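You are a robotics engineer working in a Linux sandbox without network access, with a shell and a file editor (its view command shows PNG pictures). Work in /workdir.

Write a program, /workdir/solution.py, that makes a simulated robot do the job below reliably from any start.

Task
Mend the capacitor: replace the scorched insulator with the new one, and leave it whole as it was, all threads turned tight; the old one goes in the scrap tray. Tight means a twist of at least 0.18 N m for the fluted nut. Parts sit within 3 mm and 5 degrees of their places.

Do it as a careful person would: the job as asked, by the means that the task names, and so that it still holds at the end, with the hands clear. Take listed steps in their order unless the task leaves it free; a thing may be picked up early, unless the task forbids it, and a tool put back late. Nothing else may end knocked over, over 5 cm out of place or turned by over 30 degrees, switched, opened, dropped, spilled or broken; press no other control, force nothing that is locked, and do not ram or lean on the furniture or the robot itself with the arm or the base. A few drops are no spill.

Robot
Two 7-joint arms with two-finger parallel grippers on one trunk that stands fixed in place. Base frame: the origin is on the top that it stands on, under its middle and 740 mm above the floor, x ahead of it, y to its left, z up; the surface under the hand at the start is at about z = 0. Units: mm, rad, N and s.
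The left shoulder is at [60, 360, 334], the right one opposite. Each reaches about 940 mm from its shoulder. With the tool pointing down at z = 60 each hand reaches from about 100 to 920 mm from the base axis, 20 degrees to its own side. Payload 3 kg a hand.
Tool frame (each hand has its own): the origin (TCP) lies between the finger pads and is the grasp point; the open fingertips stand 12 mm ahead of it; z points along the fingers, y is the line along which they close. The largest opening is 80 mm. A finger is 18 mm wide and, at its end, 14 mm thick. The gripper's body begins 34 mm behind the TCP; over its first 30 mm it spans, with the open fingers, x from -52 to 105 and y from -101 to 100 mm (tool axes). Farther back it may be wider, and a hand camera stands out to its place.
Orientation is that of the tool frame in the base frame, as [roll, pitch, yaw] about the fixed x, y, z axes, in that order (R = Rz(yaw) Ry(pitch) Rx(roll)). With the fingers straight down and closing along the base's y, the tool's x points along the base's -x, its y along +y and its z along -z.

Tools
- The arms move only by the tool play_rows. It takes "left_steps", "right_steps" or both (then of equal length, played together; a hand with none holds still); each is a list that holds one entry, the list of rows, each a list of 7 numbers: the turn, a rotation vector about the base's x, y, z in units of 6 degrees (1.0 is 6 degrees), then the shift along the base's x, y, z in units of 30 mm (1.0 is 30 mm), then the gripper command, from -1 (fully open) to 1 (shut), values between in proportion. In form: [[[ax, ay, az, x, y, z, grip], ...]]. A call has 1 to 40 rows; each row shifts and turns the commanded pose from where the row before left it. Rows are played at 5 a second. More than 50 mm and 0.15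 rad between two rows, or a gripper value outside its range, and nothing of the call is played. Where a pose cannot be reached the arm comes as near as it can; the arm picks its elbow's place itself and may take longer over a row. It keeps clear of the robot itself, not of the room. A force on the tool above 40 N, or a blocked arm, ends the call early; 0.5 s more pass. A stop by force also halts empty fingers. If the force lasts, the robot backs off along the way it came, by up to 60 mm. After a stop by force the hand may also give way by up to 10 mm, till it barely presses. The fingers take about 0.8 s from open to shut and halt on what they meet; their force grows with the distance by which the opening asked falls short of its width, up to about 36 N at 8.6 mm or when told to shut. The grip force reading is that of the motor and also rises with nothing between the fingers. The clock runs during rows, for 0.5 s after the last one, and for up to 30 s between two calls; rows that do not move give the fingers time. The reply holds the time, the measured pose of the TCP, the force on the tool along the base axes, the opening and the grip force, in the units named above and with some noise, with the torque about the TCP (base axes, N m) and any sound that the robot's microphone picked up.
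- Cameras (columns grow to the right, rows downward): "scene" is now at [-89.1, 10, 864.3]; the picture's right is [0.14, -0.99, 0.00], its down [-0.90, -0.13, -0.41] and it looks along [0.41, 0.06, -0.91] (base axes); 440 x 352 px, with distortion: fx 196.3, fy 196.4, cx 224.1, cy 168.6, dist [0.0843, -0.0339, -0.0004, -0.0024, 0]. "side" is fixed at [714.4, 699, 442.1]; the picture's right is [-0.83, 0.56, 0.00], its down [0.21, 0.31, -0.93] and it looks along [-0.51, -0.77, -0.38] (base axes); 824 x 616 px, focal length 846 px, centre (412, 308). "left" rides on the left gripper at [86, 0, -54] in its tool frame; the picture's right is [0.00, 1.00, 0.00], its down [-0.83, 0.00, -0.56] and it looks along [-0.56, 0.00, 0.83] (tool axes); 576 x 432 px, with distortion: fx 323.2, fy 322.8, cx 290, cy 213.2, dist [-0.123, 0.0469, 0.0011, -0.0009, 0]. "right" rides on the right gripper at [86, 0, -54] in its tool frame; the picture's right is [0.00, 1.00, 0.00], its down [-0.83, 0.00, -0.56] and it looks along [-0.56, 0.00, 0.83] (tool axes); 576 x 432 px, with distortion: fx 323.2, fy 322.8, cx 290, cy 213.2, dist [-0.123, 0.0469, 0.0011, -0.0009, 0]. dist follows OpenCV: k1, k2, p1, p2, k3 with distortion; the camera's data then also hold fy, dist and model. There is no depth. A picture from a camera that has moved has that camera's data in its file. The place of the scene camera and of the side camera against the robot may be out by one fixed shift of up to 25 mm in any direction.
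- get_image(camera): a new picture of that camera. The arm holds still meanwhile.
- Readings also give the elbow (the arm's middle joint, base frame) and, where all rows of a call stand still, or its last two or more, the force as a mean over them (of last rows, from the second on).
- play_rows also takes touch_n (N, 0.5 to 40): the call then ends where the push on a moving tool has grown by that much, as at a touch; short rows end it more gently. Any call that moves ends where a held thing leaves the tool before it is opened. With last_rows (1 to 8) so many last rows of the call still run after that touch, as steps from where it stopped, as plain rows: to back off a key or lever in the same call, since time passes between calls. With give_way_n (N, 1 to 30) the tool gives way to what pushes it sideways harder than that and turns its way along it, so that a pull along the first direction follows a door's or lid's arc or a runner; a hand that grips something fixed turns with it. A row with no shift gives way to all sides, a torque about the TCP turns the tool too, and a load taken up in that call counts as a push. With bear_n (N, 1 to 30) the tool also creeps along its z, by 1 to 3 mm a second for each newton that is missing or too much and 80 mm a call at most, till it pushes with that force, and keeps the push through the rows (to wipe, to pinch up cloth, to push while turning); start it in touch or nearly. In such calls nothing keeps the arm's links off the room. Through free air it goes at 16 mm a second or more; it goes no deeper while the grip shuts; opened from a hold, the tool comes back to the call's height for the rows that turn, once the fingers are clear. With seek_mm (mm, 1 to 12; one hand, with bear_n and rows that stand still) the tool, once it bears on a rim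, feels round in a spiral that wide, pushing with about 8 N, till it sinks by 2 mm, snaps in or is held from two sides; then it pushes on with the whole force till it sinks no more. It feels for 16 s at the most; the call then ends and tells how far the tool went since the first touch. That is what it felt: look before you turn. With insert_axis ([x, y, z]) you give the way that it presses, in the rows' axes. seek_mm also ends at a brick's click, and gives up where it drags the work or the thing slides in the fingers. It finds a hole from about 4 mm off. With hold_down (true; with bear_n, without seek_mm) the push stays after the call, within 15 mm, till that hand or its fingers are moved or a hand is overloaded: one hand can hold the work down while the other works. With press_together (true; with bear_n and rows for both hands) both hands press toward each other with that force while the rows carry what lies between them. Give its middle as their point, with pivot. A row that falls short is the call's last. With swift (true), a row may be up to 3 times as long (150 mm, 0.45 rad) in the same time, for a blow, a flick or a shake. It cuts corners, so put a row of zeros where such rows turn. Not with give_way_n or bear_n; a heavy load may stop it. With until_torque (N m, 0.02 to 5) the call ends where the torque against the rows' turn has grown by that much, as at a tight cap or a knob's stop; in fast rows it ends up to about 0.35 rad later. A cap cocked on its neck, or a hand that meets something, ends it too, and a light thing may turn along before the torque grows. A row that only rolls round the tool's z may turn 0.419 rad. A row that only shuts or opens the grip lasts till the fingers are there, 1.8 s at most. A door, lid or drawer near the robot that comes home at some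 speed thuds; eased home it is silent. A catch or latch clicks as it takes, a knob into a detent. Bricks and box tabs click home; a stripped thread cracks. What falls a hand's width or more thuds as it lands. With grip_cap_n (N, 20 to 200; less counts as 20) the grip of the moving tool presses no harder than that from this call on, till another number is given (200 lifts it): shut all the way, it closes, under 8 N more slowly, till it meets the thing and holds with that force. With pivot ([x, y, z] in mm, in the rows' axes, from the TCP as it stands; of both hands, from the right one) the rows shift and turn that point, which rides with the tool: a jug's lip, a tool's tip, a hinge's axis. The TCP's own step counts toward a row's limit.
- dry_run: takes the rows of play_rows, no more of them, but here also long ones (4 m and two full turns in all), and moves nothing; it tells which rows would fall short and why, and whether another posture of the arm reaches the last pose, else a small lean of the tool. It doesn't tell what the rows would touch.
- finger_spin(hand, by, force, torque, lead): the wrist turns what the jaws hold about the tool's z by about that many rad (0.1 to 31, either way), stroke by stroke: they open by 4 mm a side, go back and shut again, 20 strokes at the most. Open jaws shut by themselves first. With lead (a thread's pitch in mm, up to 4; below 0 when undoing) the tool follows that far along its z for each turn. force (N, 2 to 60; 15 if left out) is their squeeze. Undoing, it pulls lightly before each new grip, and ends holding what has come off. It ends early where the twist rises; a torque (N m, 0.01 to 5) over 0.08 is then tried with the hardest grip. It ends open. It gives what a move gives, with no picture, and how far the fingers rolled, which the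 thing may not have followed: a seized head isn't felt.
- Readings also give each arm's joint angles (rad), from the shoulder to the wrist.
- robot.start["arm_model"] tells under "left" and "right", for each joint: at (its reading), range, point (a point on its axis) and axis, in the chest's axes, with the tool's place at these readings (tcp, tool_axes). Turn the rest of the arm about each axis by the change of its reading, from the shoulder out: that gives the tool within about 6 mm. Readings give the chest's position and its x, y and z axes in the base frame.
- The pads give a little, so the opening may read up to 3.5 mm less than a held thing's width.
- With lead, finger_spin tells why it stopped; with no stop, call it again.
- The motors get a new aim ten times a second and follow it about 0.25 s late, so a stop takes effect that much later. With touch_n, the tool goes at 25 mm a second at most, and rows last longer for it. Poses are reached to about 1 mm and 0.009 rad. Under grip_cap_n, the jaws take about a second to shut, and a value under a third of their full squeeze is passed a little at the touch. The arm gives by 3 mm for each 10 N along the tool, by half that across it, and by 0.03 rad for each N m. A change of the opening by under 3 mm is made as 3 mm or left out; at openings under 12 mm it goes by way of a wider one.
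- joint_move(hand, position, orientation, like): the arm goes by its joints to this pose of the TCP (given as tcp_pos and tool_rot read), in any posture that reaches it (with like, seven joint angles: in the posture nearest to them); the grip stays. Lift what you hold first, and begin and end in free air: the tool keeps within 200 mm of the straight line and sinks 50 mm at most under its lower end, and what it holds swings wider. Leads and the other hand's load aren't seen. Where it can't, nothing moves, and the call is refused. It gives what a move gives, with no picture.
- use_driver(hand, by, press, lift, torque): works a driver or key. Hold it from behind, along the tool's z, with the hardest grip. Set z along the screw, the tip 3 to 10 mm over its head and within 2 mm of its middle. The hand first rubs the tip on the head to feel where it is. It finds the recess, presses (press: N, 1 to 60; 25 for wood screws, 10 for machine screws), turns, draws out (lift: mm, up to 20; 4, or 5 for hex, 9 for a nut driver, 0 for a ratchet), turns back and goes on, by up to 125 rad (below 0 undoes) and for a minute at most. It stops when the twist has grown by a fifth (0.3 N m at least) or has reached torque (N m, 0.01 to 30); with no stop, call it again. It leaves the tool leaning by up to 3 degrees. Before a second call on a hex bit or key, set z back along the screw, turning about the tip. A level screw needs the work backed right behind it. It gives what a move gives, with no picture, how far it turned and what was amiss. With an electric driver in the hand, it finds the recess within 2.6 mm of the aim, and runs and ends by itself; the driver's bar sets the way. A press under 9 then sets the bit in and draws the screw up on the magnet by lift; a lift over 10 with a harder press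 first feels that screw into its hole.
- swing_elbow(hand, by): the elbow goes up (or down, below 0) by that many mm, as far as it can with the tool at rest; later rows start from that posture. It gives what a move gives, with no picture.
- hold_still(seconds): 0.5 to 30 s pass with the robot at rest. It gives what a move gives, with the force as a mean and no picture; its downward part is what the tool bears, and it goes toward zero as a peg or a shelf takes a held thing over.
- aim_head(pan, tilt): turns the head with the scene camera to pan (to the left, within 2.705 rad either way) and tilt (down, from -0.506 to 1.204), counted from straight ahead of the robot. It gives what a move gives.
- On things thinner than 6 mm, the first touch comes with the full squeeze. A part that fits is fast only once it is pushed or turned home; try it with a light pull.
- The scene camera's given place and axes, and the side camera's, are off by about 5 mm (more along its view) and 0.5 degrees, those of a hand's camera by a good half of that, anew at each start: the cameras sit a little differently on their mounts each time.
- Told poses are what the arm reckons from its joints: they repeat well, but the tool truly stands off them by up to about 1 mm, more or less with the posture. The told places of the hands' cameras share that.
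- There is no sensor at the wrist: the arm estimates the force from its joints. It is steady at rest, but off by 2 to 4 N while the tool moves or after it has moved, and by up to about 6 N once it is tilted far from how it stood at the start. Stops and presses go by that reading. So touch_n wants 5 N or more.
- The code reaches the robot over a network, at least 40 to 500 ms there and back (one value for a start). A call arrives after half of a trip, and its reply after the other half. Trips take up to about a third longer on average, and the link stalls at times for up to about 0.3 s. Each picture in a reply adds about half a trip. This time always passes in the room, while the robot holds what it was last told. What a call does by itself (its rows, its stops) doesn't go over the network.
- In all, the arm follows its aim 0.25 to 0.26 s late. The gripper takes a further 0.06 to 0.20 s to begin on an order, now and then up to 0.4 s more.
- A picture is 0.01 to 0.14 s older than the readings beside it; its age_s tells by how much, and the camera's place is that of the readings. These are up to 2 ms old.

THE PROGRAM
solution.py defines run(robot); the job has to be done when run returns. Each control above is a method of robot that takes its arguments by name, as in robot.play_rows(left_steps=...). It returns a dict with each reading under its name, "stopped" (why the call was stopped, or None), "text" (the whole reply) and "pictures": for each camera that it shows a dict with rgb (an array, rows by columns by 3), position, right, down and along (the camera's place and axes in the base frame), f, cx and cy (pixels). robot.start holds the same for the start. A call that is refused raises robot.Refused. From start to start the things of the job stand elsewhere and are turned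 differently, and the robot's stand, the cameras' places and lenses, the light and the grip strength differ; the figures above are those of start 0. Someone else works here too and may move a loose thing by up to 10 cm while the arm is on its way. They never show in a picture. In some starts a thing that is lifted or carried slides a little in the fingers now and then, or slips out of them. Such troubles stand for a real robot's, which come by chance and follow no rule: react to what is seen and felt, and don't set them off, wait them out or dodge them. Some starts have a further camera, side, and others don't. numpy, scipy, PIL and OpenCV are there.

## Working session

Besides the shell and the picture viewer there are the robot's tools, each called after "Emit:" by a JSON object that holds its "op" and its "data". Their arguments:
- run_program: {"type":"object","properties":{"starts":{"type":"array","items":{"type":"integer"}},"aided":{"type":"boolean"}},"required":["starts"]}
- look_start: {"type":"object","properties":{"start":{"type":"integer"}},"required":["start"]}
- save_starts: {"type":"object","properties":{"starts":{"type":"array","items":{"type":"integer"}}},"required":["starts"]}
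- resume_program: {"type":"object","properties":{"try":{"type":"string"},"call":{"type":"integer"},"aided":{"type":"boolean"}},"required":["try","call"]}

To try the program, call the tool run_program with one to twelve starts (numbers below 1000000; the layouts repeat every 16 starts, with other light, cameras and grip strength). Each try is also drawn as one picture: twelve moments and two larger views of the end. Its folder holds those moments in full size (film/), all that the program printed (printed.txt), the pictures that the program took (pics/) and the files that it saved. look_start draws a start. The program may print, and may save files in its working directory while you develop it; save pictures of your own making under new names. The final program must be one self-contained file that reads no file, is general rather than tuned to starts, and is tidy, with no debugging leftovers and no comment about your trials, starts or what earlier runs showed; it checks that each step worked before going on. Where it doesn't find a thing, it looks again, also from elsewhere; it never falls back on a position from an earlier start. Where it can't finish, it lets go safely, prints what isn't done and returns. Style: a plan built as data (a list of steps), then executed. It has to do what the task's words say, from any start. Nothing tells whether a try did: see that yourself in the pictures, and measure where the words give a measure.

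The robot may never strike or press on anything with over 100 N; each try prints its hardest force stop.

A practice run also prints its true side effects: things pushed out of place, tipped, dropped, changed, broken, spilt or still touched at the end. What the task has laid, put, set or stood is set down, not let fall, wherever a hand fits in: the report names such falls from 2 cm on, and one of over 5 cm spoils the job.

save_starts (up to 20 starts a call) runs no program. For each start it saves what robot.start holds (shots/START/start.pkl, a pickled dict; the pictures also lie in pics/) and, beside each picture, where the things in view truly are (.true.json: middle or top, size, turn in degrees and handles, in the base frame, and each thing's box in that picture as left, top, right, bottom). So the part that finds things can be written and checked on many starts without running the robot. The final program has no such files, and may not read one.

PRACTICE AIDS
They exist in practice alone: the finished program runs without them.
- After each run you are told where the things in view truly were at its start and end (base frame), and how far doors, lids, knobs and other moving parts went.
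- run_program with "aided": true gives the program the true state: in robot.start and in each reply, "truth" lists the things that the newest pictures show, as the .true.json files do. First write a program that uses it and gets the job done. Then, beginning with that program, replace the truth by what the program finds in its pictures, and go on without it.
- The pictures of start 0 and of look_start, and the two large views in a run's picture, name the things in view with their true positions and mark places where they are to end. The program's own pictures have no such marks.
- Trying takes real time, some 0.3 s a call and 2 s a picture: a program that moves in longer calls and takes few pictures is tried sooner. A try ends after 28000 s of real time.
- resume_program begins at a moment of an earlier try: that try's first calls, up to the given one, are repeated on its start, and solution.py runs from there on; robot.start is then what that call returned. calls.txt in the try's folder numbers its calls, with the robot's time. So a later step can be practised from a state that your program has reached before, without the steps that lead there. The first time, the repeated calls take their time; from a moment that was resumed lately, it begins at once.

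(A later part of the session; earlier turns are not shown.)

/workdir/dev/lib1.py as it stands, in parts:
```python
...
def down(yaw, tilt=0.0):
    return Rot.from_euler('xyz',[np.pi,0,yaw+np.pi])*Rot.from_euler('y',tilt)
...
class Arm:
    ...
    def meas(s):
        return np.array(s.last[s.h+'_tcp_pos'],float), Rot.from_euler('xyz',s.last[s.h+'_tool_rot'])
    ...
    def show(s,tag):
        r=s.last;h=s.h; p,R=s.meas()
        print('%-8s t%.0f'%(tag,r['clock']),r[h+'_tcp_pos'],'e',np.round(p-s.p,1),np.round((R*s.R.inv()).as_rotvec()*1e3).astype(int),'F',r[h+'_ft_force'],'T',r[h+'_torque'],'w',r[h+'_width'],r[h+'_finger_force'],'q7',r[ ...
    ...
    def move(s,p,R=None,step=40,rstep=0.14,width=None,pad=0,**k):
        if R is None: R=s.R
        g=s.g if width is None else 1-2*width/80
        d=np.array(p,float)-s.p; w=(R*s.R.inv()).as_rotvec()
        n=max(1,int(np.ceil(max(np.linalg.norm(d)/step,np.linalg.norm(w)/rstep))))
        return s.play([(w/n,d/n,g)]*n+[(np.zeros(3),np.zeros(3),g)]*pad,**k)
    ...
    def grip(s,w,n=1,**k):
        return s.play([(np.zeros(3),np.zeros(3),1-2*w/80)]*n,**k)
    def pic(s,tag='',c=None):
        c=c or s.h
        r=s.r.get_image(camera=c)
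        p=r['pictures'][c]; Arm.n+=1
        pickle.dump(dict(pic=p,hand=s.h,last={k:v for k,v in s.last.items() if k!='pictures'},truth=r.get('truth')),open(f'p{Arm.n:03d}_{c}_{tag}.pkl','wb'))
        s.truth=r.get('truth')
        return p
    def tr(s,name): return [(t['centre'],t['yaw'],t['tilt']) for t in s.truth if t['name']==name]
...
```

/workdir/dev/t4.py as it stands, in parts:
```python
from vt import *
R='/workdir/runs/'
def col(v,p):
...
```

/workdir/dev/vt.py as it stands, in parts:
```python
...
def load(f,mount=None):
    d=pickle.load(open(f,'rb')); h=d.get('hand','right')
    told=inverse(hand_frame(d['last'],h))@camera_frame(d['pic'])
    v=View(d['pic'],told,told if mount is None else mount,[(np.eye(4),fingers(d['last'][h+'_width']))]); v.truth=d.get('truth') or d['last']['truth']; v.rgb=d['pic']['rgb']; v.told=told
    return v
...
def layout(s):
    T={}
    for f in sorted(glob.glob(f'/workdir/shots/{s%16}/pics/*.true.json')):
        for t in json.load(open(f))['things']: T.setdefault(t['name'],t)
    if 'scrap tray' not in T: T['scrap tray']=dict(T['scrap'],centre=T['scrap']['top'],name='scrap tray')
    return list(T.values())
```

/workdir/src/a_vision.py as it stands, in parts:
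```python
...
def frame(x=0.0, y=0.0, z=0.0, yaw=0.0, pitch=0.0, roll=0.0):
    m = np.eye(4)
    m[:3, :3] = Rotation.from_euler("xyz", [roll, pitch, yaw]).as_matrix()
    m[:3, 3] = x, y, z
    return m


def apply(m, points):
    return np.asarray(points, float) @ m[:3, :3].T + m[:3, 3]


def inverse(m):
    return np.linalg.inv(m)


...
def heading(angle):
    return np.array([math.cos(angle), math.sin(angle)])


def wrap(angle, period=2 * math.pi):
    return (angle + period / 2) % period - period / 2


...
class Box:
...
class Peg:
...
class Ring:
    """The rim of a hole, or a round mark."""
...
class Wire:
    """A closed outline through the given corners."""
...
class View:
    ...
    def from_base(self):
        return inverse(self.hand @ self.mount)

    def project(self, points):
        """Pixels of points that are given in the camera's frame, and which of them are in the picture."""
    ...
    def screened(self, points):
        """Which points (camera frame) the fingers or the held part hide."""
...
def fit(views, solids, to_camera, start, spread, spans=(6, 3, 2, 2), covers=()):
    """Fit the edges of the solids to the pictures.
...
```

View /workdir/pics/o.png

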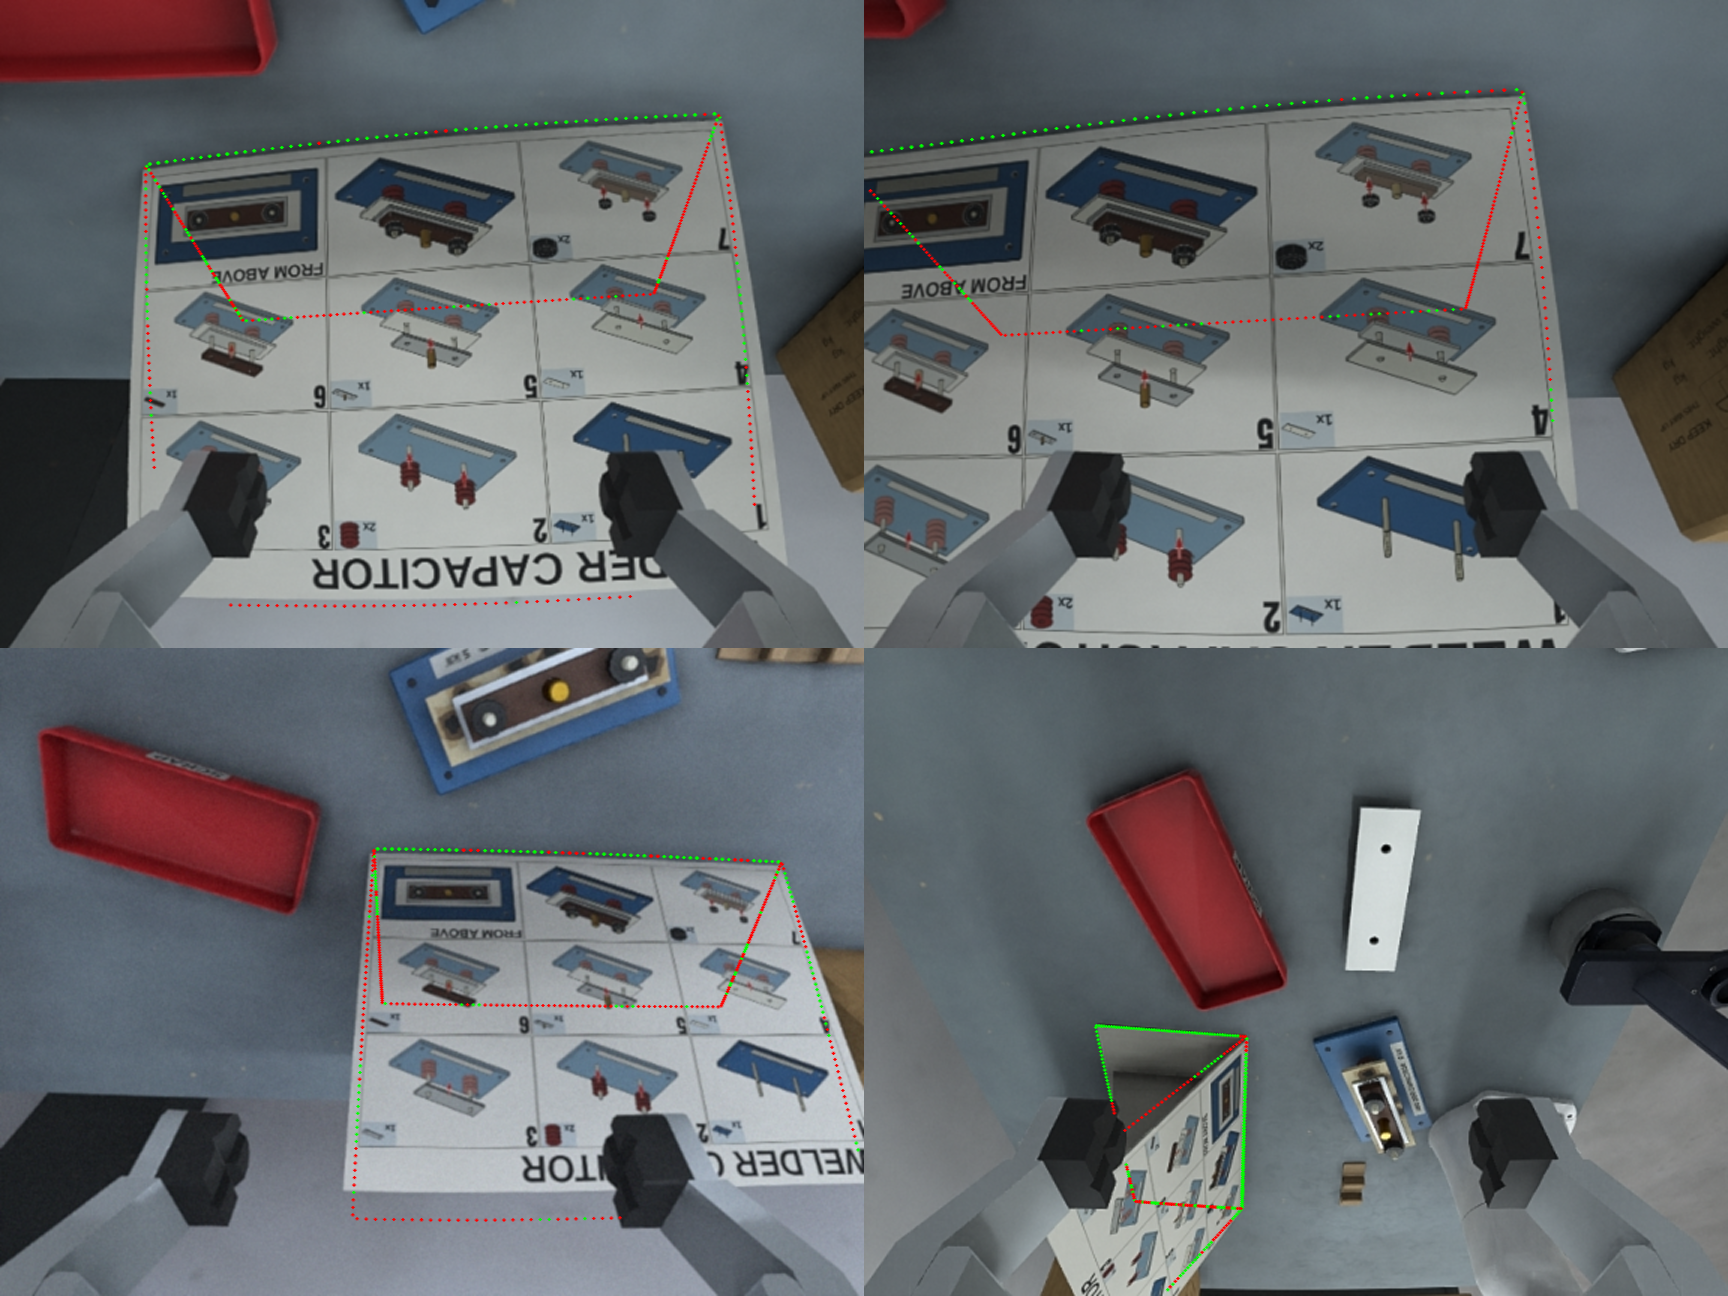

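```bash
cd /workdir; cat > dev/exp14.py <<'E'
def run(robot):
    R=Arm(robot,'right'); L=Arm(robot,'left')
    T={}
    for t in robot.start['truth']: T.setdefault(t['name'],t)
    def J(A): print('   q',A.last[A.h+'_joint angles'],A.last[A.h+'_elbow'],'t',A.last['clock'])
    def swing(A,by=150):
        J(A); A.last=robot.swing_elbow(hand=A.h,by=by); A.show('swing'); J(A)
    for A in (R,L): A.move([*A.p[:2],max(A.p[2],380)],pad=1)
    for a in (0.6,1.0,1.4,1.8,2.1): L.move([60+570*np.cos(a),360+570*np.sin(a),400],down(a))
    swing(L)
    R.move([330,0,380],down(2.6),pad=1); R.move([330,0,160],pad=1); swing(R)
    R.move([330,0,160],down(0.2),pad=1); R.show('after'); swing(R)
    R.move([330,0,160],down(1.9),pad=1); swing(R,40)
    for tgt in([300,60,150],[260,120,130],[260,120,120]):
        tgt=np.array(tgt,float); R.move(tgt,down(1.9),pad=1)
        for k in range(5):
            p,Rm=R.meas(); e=tgt-p; w=(down(1.9)*Rm.inv()).as_rotvec()
            print('  err',np.round(e,2),np.round(w*1e3,1),'cmd',np.round(R.p-tgt,2))
            R.move(R.p+e,Rot.from_rotvec(w)*R.R,pad=1)
        R.move(R.p-[0,0,8],step=2,touch_n=7); p,Rm=R.meas(); print('  down',np.round(tgt-p,2),R.last['clock'])
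    c=np.array(T['capacitor chassis']['centre']); y=np.arctan2(360-c[1],60-c[0])
    R.move([c[0]+60,c[1]-60,140],down(y),width=30,pad=1); swing(R)
    R.move([c[0],c[1],120],pad=1); R.pic('post'); R.move([c[0],c[1],86],step=4,touch_n=7); R.show('at'); R.pic('post')
    R.grip(0,2); R.show('shut')
    for k in range(5):
        R.move(R.p+[0,0,1.5],pad=3); R.show('lift')
    R.pic('lifted'); print(R.tr('capacitor chassis'))
    R.move(R.p+[35,-35,0],step=4,pad=3); R.show('moved'); R.pic('moved'); print(R.tr('capacitor chassis'))
    R.move([*R.p[:2],86],step=1.5,pad=3); R.show('down')
    for k in range(4):
        R.move(R.p+[3,-3,0],step=2,pad=3); R.show('drag')
    R.grip(30,2); R.move(R.p+[0,0,60],pad=1); R.pic('end'); print(R.tr('capacitor chassis'))
E
cat dev/lib1.py > solution.py; cat dev/exp14.py >> solution.py; python3 -c "import solution"
```

```text
(no output)
```

Emit:
{"op": "run_program", "data": {"starts": [15], "aided": true}}

```text
start 15: the program ran to its end; ended at 96 s after 59 calls; force stops 0; side effects: none; picture: runs/014_start15/film.png
truly, at the start (base frame, mm): capacitor chassis middle [121.0, 203.0, 46.0], turned -158.0 degrees; stand-off middle [167.0, 222.0, 28.0], turned -158.0 degrees; stand-off middle [75.0, 184.0, 28.0], turned -158.0 degrees; new insulator middle [174.0, -77.0, 25.0], turned -79.0 degrees; terminal plate middle [121.0, 203.0, 72.0], turned -158.0 degrees; clamp bridge middle [121.0, 203.0, 64.0], turned -158.0 degrees; fluted nut middle [167.0, 222.0, 76.0], turned -158.0 degrees; fluted nut middle [75.0, 184.0, 76.0], turned -158.0 degrees; scorched insulator middle [121.0, 203.0, 50.0], turned -158.0 degrees; scrap top [325.0, -104.0, 4.0], turned -103.0 degrees; leaflet middle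 [511.0, 267.0, 133.0], turned -87.0 degrees; spares carton middle [600.0, 700.0, 85.0], turned -93.0 degrees; plate rest middle [190.0, 450.0, 11.0], turned -90.0 degrees; scrap tray middle [325.0, -104.0, 18.0], turned -103.0 degrees
truly, at the end (base frame, mm): capacitor chassis middle [160.0, 162.0, 46.0], turned -160.0 degrees; stand-off middle [207.0, 179.0, 28.0], turned -160.0 degrees; stand-off middle [113.0, 145.0, 28.0], turned -160.0 degrees; new insulator middle [174.0, -77.0, 25.0], turned -79.0 degrees; terminal plate middle [160.0, 162.0, 72.0], turned -160.0 degrees; clamp bridge middle [160.0, 162.0, 64.0], turned -160.0 degrees; fluted nut middle [207.0, 179.0, 76.0], turned -160.0 degrees; fluted nut middle [113.0, 145.0, 76.0], turned -160.0 degrees; scorched insulator middle [160.0, 162.0, 50.0], turned -160.0 degrees; scrap top [325.0, -104.0, 4.0], turned -103.0 degrees; insulator rest middle [174.0, -77.0, 11.0], turned -79.0 degrees; plate rest middle [190.0, 450.0, 11.0], turned -90.0 degrees; scrap tray middle [325.0, -104.0, 18.0], turned -103.0 degrees; leaflet middle [511.0, 267.0, 133.0], turned -87.0 degrees
1.5
  err [1.  0.  0.4] [ 3.1 -2.8  2.4] cmd [0. 0. 0.]
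  err [-0.3 -0.1  0.2] [-6.9  4.6  2.4] cmd [1.  0.  0.4]
  err [-0.3 -0.2  0.3] [ 3.1 -2.7 -6.6] cmd [ 0.7 -0.1  0.6]
  err [ 0.5 -0.2 -0.6] [ 3.1 -2.8  2.4] cmd [ 0.4 -0.3  0.9]
  err [-0.2  0.4 -0.4] [-5.6  4.   2.4] cmd [ 0.9 -0.5  0.3]
  down [-0.2 -0.4  8.6] 60.2
   q [1.147, 0.229, 0.185, 2.339, -0.08, 0.578, -0.545] [107.9, -215.9, 622.9] t 61.8
swing    t63 [180.3, 143.1, 139.6] e [-0.7  0.1 -0.4] [ 0 -2 -2] F [-0.3, 0.1, -0.8] T [-0.05, -0.11, -0.19] w 29.9 0.1 q7 -0.546 ['right hand out of reach, approached as far as the arm can: row 1']
   q [1.147, 0.229, 0.185, 2.34, -0.08, 0.578, -0.546] [107.9, -215.9, 622.9] t 62.9
at       t68 [119.9, 203.0, 85.3] e [-1.1  0.  -0.7] [ 0 -2 -2] F [0.3, 1.4, -2.1] T [-0.14, 0.02, 0.19] w 29.9 0.0 q7 -0.356 []
shut     t69 [120.8, 203.3, 85.7] e [-0.2  0.3 -0.3] [ 1 -1 -2] F [2.5, 2.2, -2.7] T [-0.23, 0.08, 0.29] w 13.3 42.0 q7 -0.356 []
lift     t71 [120.8, 203.3, 85.7] e [-0.2  0.3 -1.8] [ 1 -1 -2] F [2.5, 3.2, -5.0] T [-0.11, -0.19, 0.12] w 13.3 41.0 q7 -0.356 []
lift     t72 [120.8, 203.3, 85.7] e [-0.2  0.3 -3.3] [ 1 -1 -2] F [2.9, 5.4, -9.5] T [-0.11, -0.09, 0.12] w 13.3 40.9 q7 -0.358 []
lift     t74 [120.8, 203.3, 85.7] e [-0.2  0.3 -4.8] [ 1 -1 -2] F [3.0, 6.7, -11.9] T [-0.08, -0.13, 0.13] w 13.3 41.0 q7 -0.358 []
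lift     t76 [120.8, 203.2, 85.7] e [-0.2  0.2 -6.3] [ 0  0 -2] F [3.2, 8.4, -15.9] T [-0.12, 0.03, 0.22] w 13.3 40.8 q7 -0.358 []
lift     t77 [120.8, 202.5, 85.6] e [-0.2 -0.5 -7.9] [-3 -1 -2] F [2.5, 7.7, -17.3] T [-0.13, -0.07, 0.19] w 13.3 41.7 q7 -0.358 []
[([121.0, 202.0, 46.0], -158.0, 0)]
moved    t82 [151.6, 167.8, 86.8] e [-4.4 -0.2 -6.7] [-1  0  1] F [-6.4, 6.4, -13.4] T [-0.23, 0.06, 0.13] w 13.3 41.5 q7 -0.429 []
[([152.0, 168.0, 46.0], -157.0, 0)]
down     t85 [151.7, 167.8, 86.8] e [-4.3 -0.2  0.8] [-1  0  1] F [-9.5, -3.7, 5.8] T [-0.32, -0.08, 0.18] w 13.3 41.0 q7 -0.449 []
drag     t87 [151.8, 167.7, 86.8] e [-7.2  2.7  0.8] [4 2 4] F [-14.2, 4.7, 3.2] T [-0.25, -0.01, 0.13] w 13.3 41.5 q7 -0.454 []
drag     t89 [156.5, 164.3, 86.7] e [-5.5  2.3  0.7] [3 1 1] F [-10.6, 6.9, 3.1] T [-0.4, 0.14, 0.03] w 13.3 41.0 q7 -0.463 []
drag     t91 [160.1, 161.7, 86.8] e [-4.9  2.7  0.8] [3 2 3] F [-9.1, 7.7, 1.9] T [-0.35, -0.04, -0.09] w 13.3 40.8 q7 -0.471 []
drag     t93 [160.3, 161.3, 86.9] e [-7.7  5.3  0.9] [9 2 6] F [-14.0, 15.4, -0.1] T [-0.36, 0.03, -0.07] w 13.3 41.3 q7 -0.478 []
[([160.0, 162.0, 46.0], -160.0, 0)]
```

```bash
cd /workdir; head -42 runs/014_start15/printed.txt | cut -c1-200
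```

```text
   q [-1.185, 0.037, -0.927, 1.864, 0.03, 1.251, -0.019] [21.8, 441.1, 647.9] t 14.2
swing    t15 [-226.9, 851.8, 400.6] e [ 0.9 -0.2  0.6] [2 5 0] F [0.0, 1.3, -0.2] T [-0.12, 0.13, 0.03] w 80.0 0.0 q7 -0.021 ['left hand out of reach, approached as far as the arm can: row 1']
   q [-1.185, 0.04, -0.927, 1.862, 0.03, 1.253, -0.021] [22.1, 442.1, 648.0] t 15.3
   q [0.85, 0.017, 0.079, 2.566, 0.0, 0.559, -1.669] [113.1, -289.9, 649.0] t 22.3
swing    t23 [329.1, -0.0, 159.7] e [-0.9 -0.  -0.3] [ 2  1 -2] F [1.0, 0.3, -1.1] T [-0.16, 0.1, -0.06] w 80.0 0.1 q7 -1.669 ['right hand out of reach, approached as far as the arm can: row 1']
   q [0.85, 0.017, 0.079, 2.566, 0.0, 0.559, -1.669] [113.1, -289.9, 649.0] t 23.4
after    t28 [329.2, -0.2, 159.6] e [-0.8 -0.2 -0.4] [-2  2 -3] F [0.0, 1.6, -0.6] T [-0.21, -0.05, 0.02] w 80.0 0.1 q7 0.731 []
   q [0.836, 0.017, 0.091, 2.564, -0.002, 0.562, 0.731] [112.9, -290.1, 647.9] t 28.0
swing    t29 [329.2, -0.1, 159.7] e [-0.8 -0.1 -0.3] [-2  2 -1] F [0.0, 1.6, -0.6] T [-0.21, -0.05, 0.02] w 80.0 0.1 q7 0.73 ['right hand out of reach, approached as far as the arm can: row 1']
   q [0.836, 0.017, 0.091, 2.564, -0.002, 0.562, 0.73] [112.9, -290.1, 647.9] t 29.1
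   q [0.787, 0.017, 0.14, 2.567, 0.003, 0.555, -0.976] [114.1, -289.9, 649.0] t 32.7
swing    t34 [329.1, -0.1, 159.3] e [-0.9 -0.1 -0.7] [ 4  3 -1] F [-1.0, 1.6, -2.9] T [-0.09, -0.11, -0.04] w 80.0 0.2 q7 -0.974 ['right hand out of reach, approached as far as the arm can: row 1']
   q [0.787, 0.017, 0.14, 2.567, 0.003, 0.555, -0.974] [114.1, -289.9, 649.0] t 33.8
  err [ 1.3 -0.6  0.4] [-3.3 -2.8  1.4] cmd [0. 0. 0.]
  err [-0.3  0.7 -0.7] [2.9 6.9 1.4] cmd [ 1.3 -0.6  0.4]
  err [-0.2 -0.2  0.6] [ 4.  -2.4  1.4] cmd [ 1.   0.1 -0.3]
  err [-0.2 -0.1  0.5] [-4.9 -1.1  0.4] cmd [ 0.8 -0.1  0.3]
  err [-0.3 -0.1 -0.9] [-4.2 -3.1  0.4] cmd [ 0.6 -0.2  0.8]
  down [ 0.2 -0.1  8.3] 42.7
  err [0.9 0.  0.9] [ 4.  -2.4  2.4] cmd [0. 0. 0.]
  err [-0.1  0.2 -0.1] [-5.   5.3  3.4] cmd [0.9 0.  0.9]
  err [-0.2 -0.3 -0.3] [ 3.1 -2.7 -5.6] cmd [0.8 0.2 0.8]
  err [-0.2  0.  -0.2] [-5.2 -3.4  3.4] cmd [ 0.6 -0.1  0.5]
  err [ 0.1  0.1 -0.1] [ 2.   6.6 -6.6] cmd [ 0.4 -0.1  0.3]
  down [-0.1  0.   8.6] 51.5
  err [1.  0.  0.4] [ 3.1 -2.8  2.4] cmd [0. 0. 0.]
  err [-0.3 -0.1  0.2] [-6.9  4.6  2.4] cmd [1.  0.  0.4]
  err [-0.3 -0.2  0.3] [ 3.1 -2.7 -6.6] cmd [ 0.7 -0.1  0.6]
  err [ 0.5 -0.2 -0.6] [ 3.1 -2.8  2.4] cmd [ 0.4 -0.3  0.9]
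  err [-0.2  0.4 -0.4] [-5.6  4.   2.4] cmd [ 0.9 -0.5  0.3]
  down [-0.2 -0.4  8.6] 60.2
   q [1.147, 0.229, 0.185, 2.339, -0.08, 0.578, -0.545] [107.9, -215.9, 622.9] t 61.8
swing    t63 [180.3, 143.1, 139.6] e [-0.7  0.1 -0.4] [ 0 -2 -2] F [-0.3, 0.1, -0.8] T [-0.05, -0.11, -0.19] w 29.9 0.1 q7 -0.546 ['right hand out of reach, approached as far as the arm can: row 1']
   q [1.147, 0.229, 0.185, 2.34, -0.08, 0.578, -0.546] [107.9, -215.9, 622.9] t 62.9
at       t68 [119.9, 203.0, 85.3] e [-1.1  0.  -0.7] [ 0 -2 -2] F [0.3, 1.4, -2.1] T [-0.14, 0.02, 0.19] w 29.9 0.0 q7 -0.356 []
shut     t69 [120.8, 203.3, 85.7] e [-0.2  0.3 -0.3] [ 1 -1 -2] F [2.5, 2.2, -2.7] T [-0.23, 0.08, 0.29] w 13.3 42.0 q7 -0.356 []
lift     t71 [120.8, 203.3, 85.7] e [-0.2  0.3 -1.8] [ 1 -1 -2] F [2.5, 3.2, -5.0] T [-0.11, -0.19, 0.12] w 13.3 41.0 q7 -0.356 []
lift     t72 [120.8, 203.3, 85.7] e [-0.2  0.3 -3.3] [ 1 -1 -2] F [2.9, 5.4, -9.5] T [-0.11, -0.09, 0.12] w 13.3 40.9 q7 -0.358 []
lift     t74 [120.8, 203.3, 85.7] e [-0.2  0.3 -4.8] [ 1 -1 -2] F [3.0, 6.7, -11.9] T [-0.08, -0.13, 0.13] w 13.3 41.0 q7 -0.358 []
lift     t76 [120.8, 203.2, 85.7] e [-0.2  0.2 -6.3] [ 0  0 -2] F [3.2, 8.4, -15.9] T [-0.12, 0.03, 0.22] w 13.3 40.8 q7 -0.358 []
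lift     t77 [120.8, 202.5, 85.6] e [-0.2 -0.5 -7.9] [-3 -1 -2] F [2.5, 7.7, -17.3] T [-0.13, -0.07, 0.19] w 13.3 41.7 q7 -0.358 []
[([121.0, 202.0, 46.0], -158.0, 0)]
```

```bash
cd /workdir; cat >> src/a_vision.py <<'E'


def level_map(view, values, xs, ys, z):
    """A picture's values laid onto the level z; NaN where that place isn't seen."""
    grid = np.stack([*np.meshgrid(xs, ys, indexing="ij"), np.full((len(xs), len(ys)), z)], -1)
    points = apply(view.from_base(), grid.reshape(-1, 3))
    pixels, seen = view.project(points)
    seen[seen] = ~view.screened(points[seen])
    laid = cv2.remap(values, pixels.reshape(len(xs), len(ys), 2).astype(np.float32), None, cv2.INTER_LINEAR)
    laid[~seen.reshape(len(xs), len(ys))] = np.nan
    return laid


def search(views, kind, centre, reach, yaws, grain, count):
    """The count best places (x, y, z, yaw) around centre for an outline that stands out in the kind's tint."""
    cell = grain / 2
    steps = int(reach / grain)
    border = int((np.hypot(*kind.border[:, :2].T).max() + grain) / cell) + 2
    ticks = cell * np.arange(-2 * steps - border, 2 * steps + border + 1)
    xs, ys = centre[0] + ticks, centre[1] + ticks
    places = np.stack(np.meshgrid(xs[border:-border:2], ys[border:-border:2], indexing="ij"), -1)
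    maps = {z: np.array([level_map(view, view.log @ np.float32(kind.tint), xs, ys, centre[2] + z) for view in views])
            for z in np.unique(kind.border[:, 4:])}
    to_eyes = np.float32([inverse(view.from_base())[:2, 3] - places for view in views])

    def at(z, offset):
        i, j = border + np.round(offset / cell).astype(int)
        return maps[z][:, i:i + 4 * steps + 1:2, j:j + 4 * steps + 1:2]

    scores = []
    for yaw in yaws:
        turn = frame(yaw=yaw)[:2, :2]
        total = seen = 0
        for x, y, nx, ny, facing_z, averted_z in kind.border:
            point, out = turn @ [x, y], turn @ [nx, ny]
            contrast = at(averted_z, point - grain * out) - at(averted_z, point + grain * out)
            if facing_z != averted_z:
                contrast = np.where(to_eyes @ np.float32(out) > point @ out,
                                    at(facing_z, point - grain * out) - at(facing_z, point + grain * out), contrast)
            total = total + np.nansum(np.clip(contrast, -1, 1), 0)
            seen = seen + np.isfinite(contrast).sum(0)
        scores.append(total / (seen + 0.3 * len(kind.border)))
    scores = np.array(scores)
    best_yaw, scores = scores.argmax(0), scores.max(0)
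    found = []
    while len(found) < count and scores.max() > 0.2:
        index = np.unravel_index(scores.argmax(), scores.shape)
        found.append(np.array([*places[index], centre[2], yaws[best_yaw[index]]]))
        scores[np.linalg.norm(places - places[index], axis=-1) < 4 * grain] = 0
    return found


def bare_table(views, xs, ys, sure_places):
    """Where the pictures show bare table: smooth, of the table's hue, and joined to the sure places."""
    bare = np.zeros((len(xs), len(ys)), bool)
    sure = tuple(np.abs(ticks[:, None] - sure_places[:, k]).argmin(0) for k, ticks in enumerate((xs, ys)))
    for view in views:
        grey = view.log.mean(2)
        rough = np.hypot(cv2.Sobel(grey, cv2.CV_32F, 1, 0), cv2.Sobel(grey, cv2.CV_32F, 0, 1)) / 8
        layers = np.dstack([cv2.dilate(rough, np.ones((3, 3))), cv2.blur(view.log - grey[..., None], (5, 5))])
        laid = level_map(view, layers, xs, ys, 0.0)
        if np.isfinite(laid[sure][:, 0]).sum() < 10:
            continue
        hue = np.nanmedian(laid[sure], 0)[1:]
        smooth = (laid[..., 0] < 0.03) & (np.linalg.norm(laid[..., 1:] - hue, axis=2) < 0.08)
        smooth = cv2.morphologyEx(smooth.astype(np.uint8), cv2.MORPH_OPEN, np.ones((3, 3)))
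        labels = cv2.connectedComponents(smooth, connectivity=4)[1]
        votes = np.bincount(labels[sure], minlength=labels.max() + 1)
        bare |= (labels > 0) & (votes[labels] >= 3)
    return bare


# ---------------------------------------------------------------- the things of the job
# Each has its origin under its middle and x along its length.

@dataclass(frozen=True, eq=False)
class Kind:
    length: float
    width: float
    height: float
    solids: tuple
    border: np.ndarray      # outline points: x, y, outward normal, height if that side is seen, height if not
    tint: tuple             # weights of log red, green, blue under which it stands out by about 1
    grain: float = 6.0      # step of the search for it
    period: float = math.pi  # the turn after which it looks the same; 0 if round


def oblong_border(length, width, bottom, top):
    sides = [(length * t, s * width / 2, 0, s, bottom, top) for t in np.linspace(-0.44, 0.44, 8) for s in (-1, 1)]
    ends = [(s * length / 2, width * t, s, 0, bottom, top) for t in np.linspace(-0.3, 0.3, 5) for s in (-1, 1)]
    return np.array(sides + ends, float)


def round_border(radius, bottom, top):
    return np.array([(*radius * heading(a), *heading(a), bottom, top) for a in np.arange(16) * math.pi / 8])


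def holes(radius, top):
    return tuple(Ring(radius, top, x) for x in STUDS)


STUDS = (-50.0, 50.0)
STUD_TOP = 92.0
PITCH = 1.25
REST_HEIGHT = 22.0
TRAY_FLOOR = 4.0
LEAFLET_FOOT, LEAFLET_SLOPE = -96.0, 1.73

CHASSIS = Kind(220, 110, STUD_TOP,
               (Box(220, 110, 0, 14, bevel=2), Box(140, 40, 42, 48, bevel=0.5),
                *(Ring(3.3, 16.5, x, y) for x in (-95, 95) for y in (-40, 40)),
                *(Peg(4, 48, STUD_TOP, x, bevel=1.2) for x in STUDS)),
               oblong_border(220, 110, 2, 12), (-2.5, 0, 2.5))
NEW_INSULATOR = Kind(176, 54, 5, (Box(176, 54, 0, 5), *holes(5, 5)), oblong_border(176, 54, 5, 5), (1, 1, 1))
OLD_INSULATOR = Kind(176, 54, 5, NEW_INSULATOR.solids, NEW_INSULATOR.border, (1, 2.5, -2))
TERMINAL_PLATE = Kind(140, 40, 38, (Box(140, 40, 0, 6, bevel=0.5), Peg(7, 6, 38, bevel=1), *holes(5, 6)),
                      round_border(7, 8, 37), (1, 1, -2), grain=4, period=math.pi)
BRIDGE = Kind(132, 28, 10, (Box(132, 28, 0, 10, bevel=0.3), Ring(8, 10), *holes(5, 10)),
              oblong_border(132, 28, 0, 10), (2.5, -1, -2))
NUT = Kind(26, 26, 14, (Peg(12.5, 0, 14, bevel=0.8), Ring(4.2, 14)), round_border(12.5, 0, 14),
           (-0.7, -0.7, -0.7), grain=4, period=0)
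TRAY = Kind(240, 110, 35, (Box(240, 110, 0, 35, bevel=1),), oblong_border(240, 110, 0, 35), (1.4, -0.7, -0.7))
LEAFLET = Kind(420, 193, 265, (Wire(((-210, -96, 4), (210, -96, 4), (210, 54, 264), (-210, 54, 264))),),
               np.array([(x, LEAFLET_FOOT, 0, -1, 4, 4) for x in np.linspace(-190, 190, 12)]
                        + [(s * 210, LEAFLET_FOOT + z / LEAFLET_SLOPE, s, 0, z + 4, z + 4)
                           for z in (20, 50, 80, 120, 160, 200) for s in (-1, 1)], float),
               (1.6, 1, 0.4), grain=9, period=2 * math.pi)


def spot(views, kind, solids, last, reach, levels, covers=()):
    """Candidates (support, pose) for a thing within reach of its last pose, the best first."""
    is_round = np.ptp(np.hypot(*kind.border[:, :2].T)) < 1
    notch = 1.6 * kind.grain / kind.length
    turns = np.arange(-kind.period / 2, kind.period / 2, notch) if kind.period else np.zeros(1)
    starts = [last]
    for level in levels:
        for rough in search(views, kind, [*last[:2], level], reach, last[3] + (np.zeros(1) if is_round else turns),
                            kind.grain, 3):
            nearby = np.zeros(1) if is_round else notch * np.linspace(-1, 1, 7)
            for start in search(views, kind, rough[:3], 1.7 * kind.grain, rough[3] + nearby, kind.grain / 2.5, 1):
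                starts += [start + [0, 0, 0, turn] for turn in (turns if is_round else [0])]
    spread = [kind.grain, kind.grain, 1.0, notch]
    fits = [fit(views, solids, lambda x, view: view.from_base() @ frame(*x), start, spread, covers=covers)
            for start in starts]
    return sorted(((support, pose) for pose, support in fits), key=lambda found: -found[0])
E
cd dev; cat > t5.py <<'E'
from vt import *
import time,dataclasses
R='/workdir/runs/'
def raised(k,x,z): return [dataclasses.replace(s,x=s.x+x,bottom=s.bottom+z,top=s.top+z) for s in k.solids if not isinstance(s,Ring)]
full=[*CHASSIS.solids,*raised(OLD_INSULATOR,0,48),*raised(TERMINAL_PLATE,0,53),*raised(BRIDGE,0,59),*raised(NUT,50,69),*raised(NUT,-50,69)]
tiles=[]
for s in(10,8,6,15,11,2):
    vs=[load(glob.glob(R+f'010_start{s}/p00{k}*')[0]) for k in(1,2,3)]
    vs[0].truth=layout(s); P={}
    for name,kind,solids,z in[('capacitor chassis',CHASSIS,full,0),('scrap tray',TRAY,TRAY.solids,0),('new insulator',NEW_INSULATOR,NEW_INSULATOR.solids,22),('leaflet',LEAFLET,LEAFLET.solids,0)]:
        t=time.time(); c,a=tr(vs[0],name)
        f=spot(vs,kind,solids,np.array([350,50,z,-1.57]),420,[z])
        P[name]=f[0][1]
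        print(s,name,'%.1fs'%(time.time()-t),[(round(q,2),np.round(p[:3]-[c[0],c[1],z]).astype(int).tolist(),round(np.degrees(wrap(p[3]-a,kind.period)))) for q,p in f[:3]])
    xs=np.arange(0,800,4.);ys=np.arange(-560,560,4.)
    sure=np.vstack([apply(frame(*P[n]),[[x,y,0] for x,y in k.border[:,:2]+30*k.border[:,2:4]])[:,:2] for n,k in(('scrap tray',TRAY),('capacitor chassis',CHASSIS),('new insulator',NEW_INSULATOR))])
    b=bare_table(vs,xs,ys,sure)
    im=np.nanmedian([level_map(v,v.image,xs,ys,0) for v in vs],0); im=np.nan_to_num(im); im[b,1]+=50
    tiles.append(cv2.resize(np.clip(im,0,255).astype(np.uint8)[::-1,::-1,::-1],None,fx=2,fy=2))
cv2.imwrite('/workdir/pics/o.png',np.vstack([np.hstack(tiles[:3]),np.hstack(tiles[3:])]))
E
python3 -W ignore t5.py
```

```text
10 capacitor chassis 1.7s [(0.65, [-6, 0, -2], -1), (0.3, [-62, -54, -2], 89), (0.18, [50, -202, 0], -6)]
10 scrap tray 1.5s [(0.64, [-2, -3, -2], 0), (0.45, [-4, -30, -3], 0), (0.41, [1, 26, -3], 0)]
10 new insulator 0.6s [(0.6, [95, 241, 0], -10), (0.5, [2, -3, 0], 0), (0.44, [362, 95, -2], -6)]
10 leaflet 2.7s [(0.61, [-1, -5, 0], 1), (0.45, [1, 133, -1], 0), (0.44, [-1, 102, 2], 0)]
8 capacitor chassis 1.6s [(0.52, [1, -2, 3], 0), (0.45, [-8, 21, 5], -1), (0.2, [66, -37, 0], -23)]
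8 scrap tray 1.4s [(0.63, [0, -2, 0], 0), (0.45, [-9, -30, -2], 0), (0.4, [-17, -53, -2], 0)]
8 new insulator 0.5s [(0.72, [0, 4, -4], -1), (0.51, [343, 165, 0], 21), (0.46, [-18, -41, -4], -1)]
8 leaflet 2.7s [(0.8, [2, -3, 2], 0), (0.64, [5, 140, 1], 0), (0.49, [6, 108, -1], 0)]
6 capacitor chassis 1.5s [(0.82, [0, -1, -2], 0), (0.57, [11, -32, -1], 1), (0.33, [-34, -72, -1], -89)]
6 scrap tray 1.5s [(0.67, [0, 0, -5], 0), (0.5, [-6, 18, -5], 0), (0.45, [8, -22, -5], -1)]
6 new insulator 0.6s [(0.95, [0, 0, -3], 0), (0.58, [-31, 306, 2], 21), (0.55, [1, 42, -2], 0)]
6 leaflet 2.2s [(0.97, [-1, -1, -2], -1), (0.53, [9, 98, -1], -1), (0.18, [-429, -499, 0], -77)]
15 capacitor chassis 1.5s [(0.76, [2, -5, -2], 1), (0.44, [-76, 24, -2], -85), (0.16, [89, -300, 0], 54)]
15 scrap tray 1.4s [(0.63, [-4, -3, -7], 0), (0.43, [0, 17, -4], 0), (0.3, [-13, -36, -3], -1)]
15 new insulator 0.6s [(0.47, [3, -8, 1], 0), (0.42, [264, 216, -1], -11), (0.38, [-2, 10, 3], 1)]
15 leaflet 2.4s [(0.82, [5, 2, -3], 0), (0.4, [-581, -81, 0], 53), (0.36, [66, 11, 1], 0)]
11 capacitor chassis 1.5s [(0.79, [-1, 3, -6], 0), (0.5, [-72, -33, -2], 89), (0.45, [-62, -7, -1], 89)]
11 scrap tray 1.4s [(0.81, [-1, -2, -8], -1), (0.54, [3, 10, -7], -1), (0.36, [-8, -25, -6], -1)]
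11 new insulator 0.6s [(0.67, [369, 40, 0], 7), (0.67, [-2, 2, -6], 0), (0.66, [0, 11, 0], 0)]
11 leaflet 2.9s [(0.77, [2, -2, -3], 1), (0.49, [-26, 134, -1], 0), (0.44, [-8, 32, 0], 0)]
2 capacitor chassis 1.7s [(0.56, [-3, 3, -5], 1), (0.35, [15, -72, 0], -90), (0.33, [75, -108, -2], -58)]
2 scrap tray 1.4s [(0.57, [-2, 2, -2], -1), (0.46, [-26, -53, 0], -1), (0.45, [-13, -24, 1], -1)]
2 new insulator 0.6s [(0.62, [349, 137, -2], -28), (0.59, [-6, 1, -1], 0), (0.34, [217, 139, 0], -16)]
2 leaflet 2.9s [(0.69, [-2, 2, 1], 1), (0.52, [2, 30, 3], 0), (0.29, [-136, -340, 1], -15)]
```

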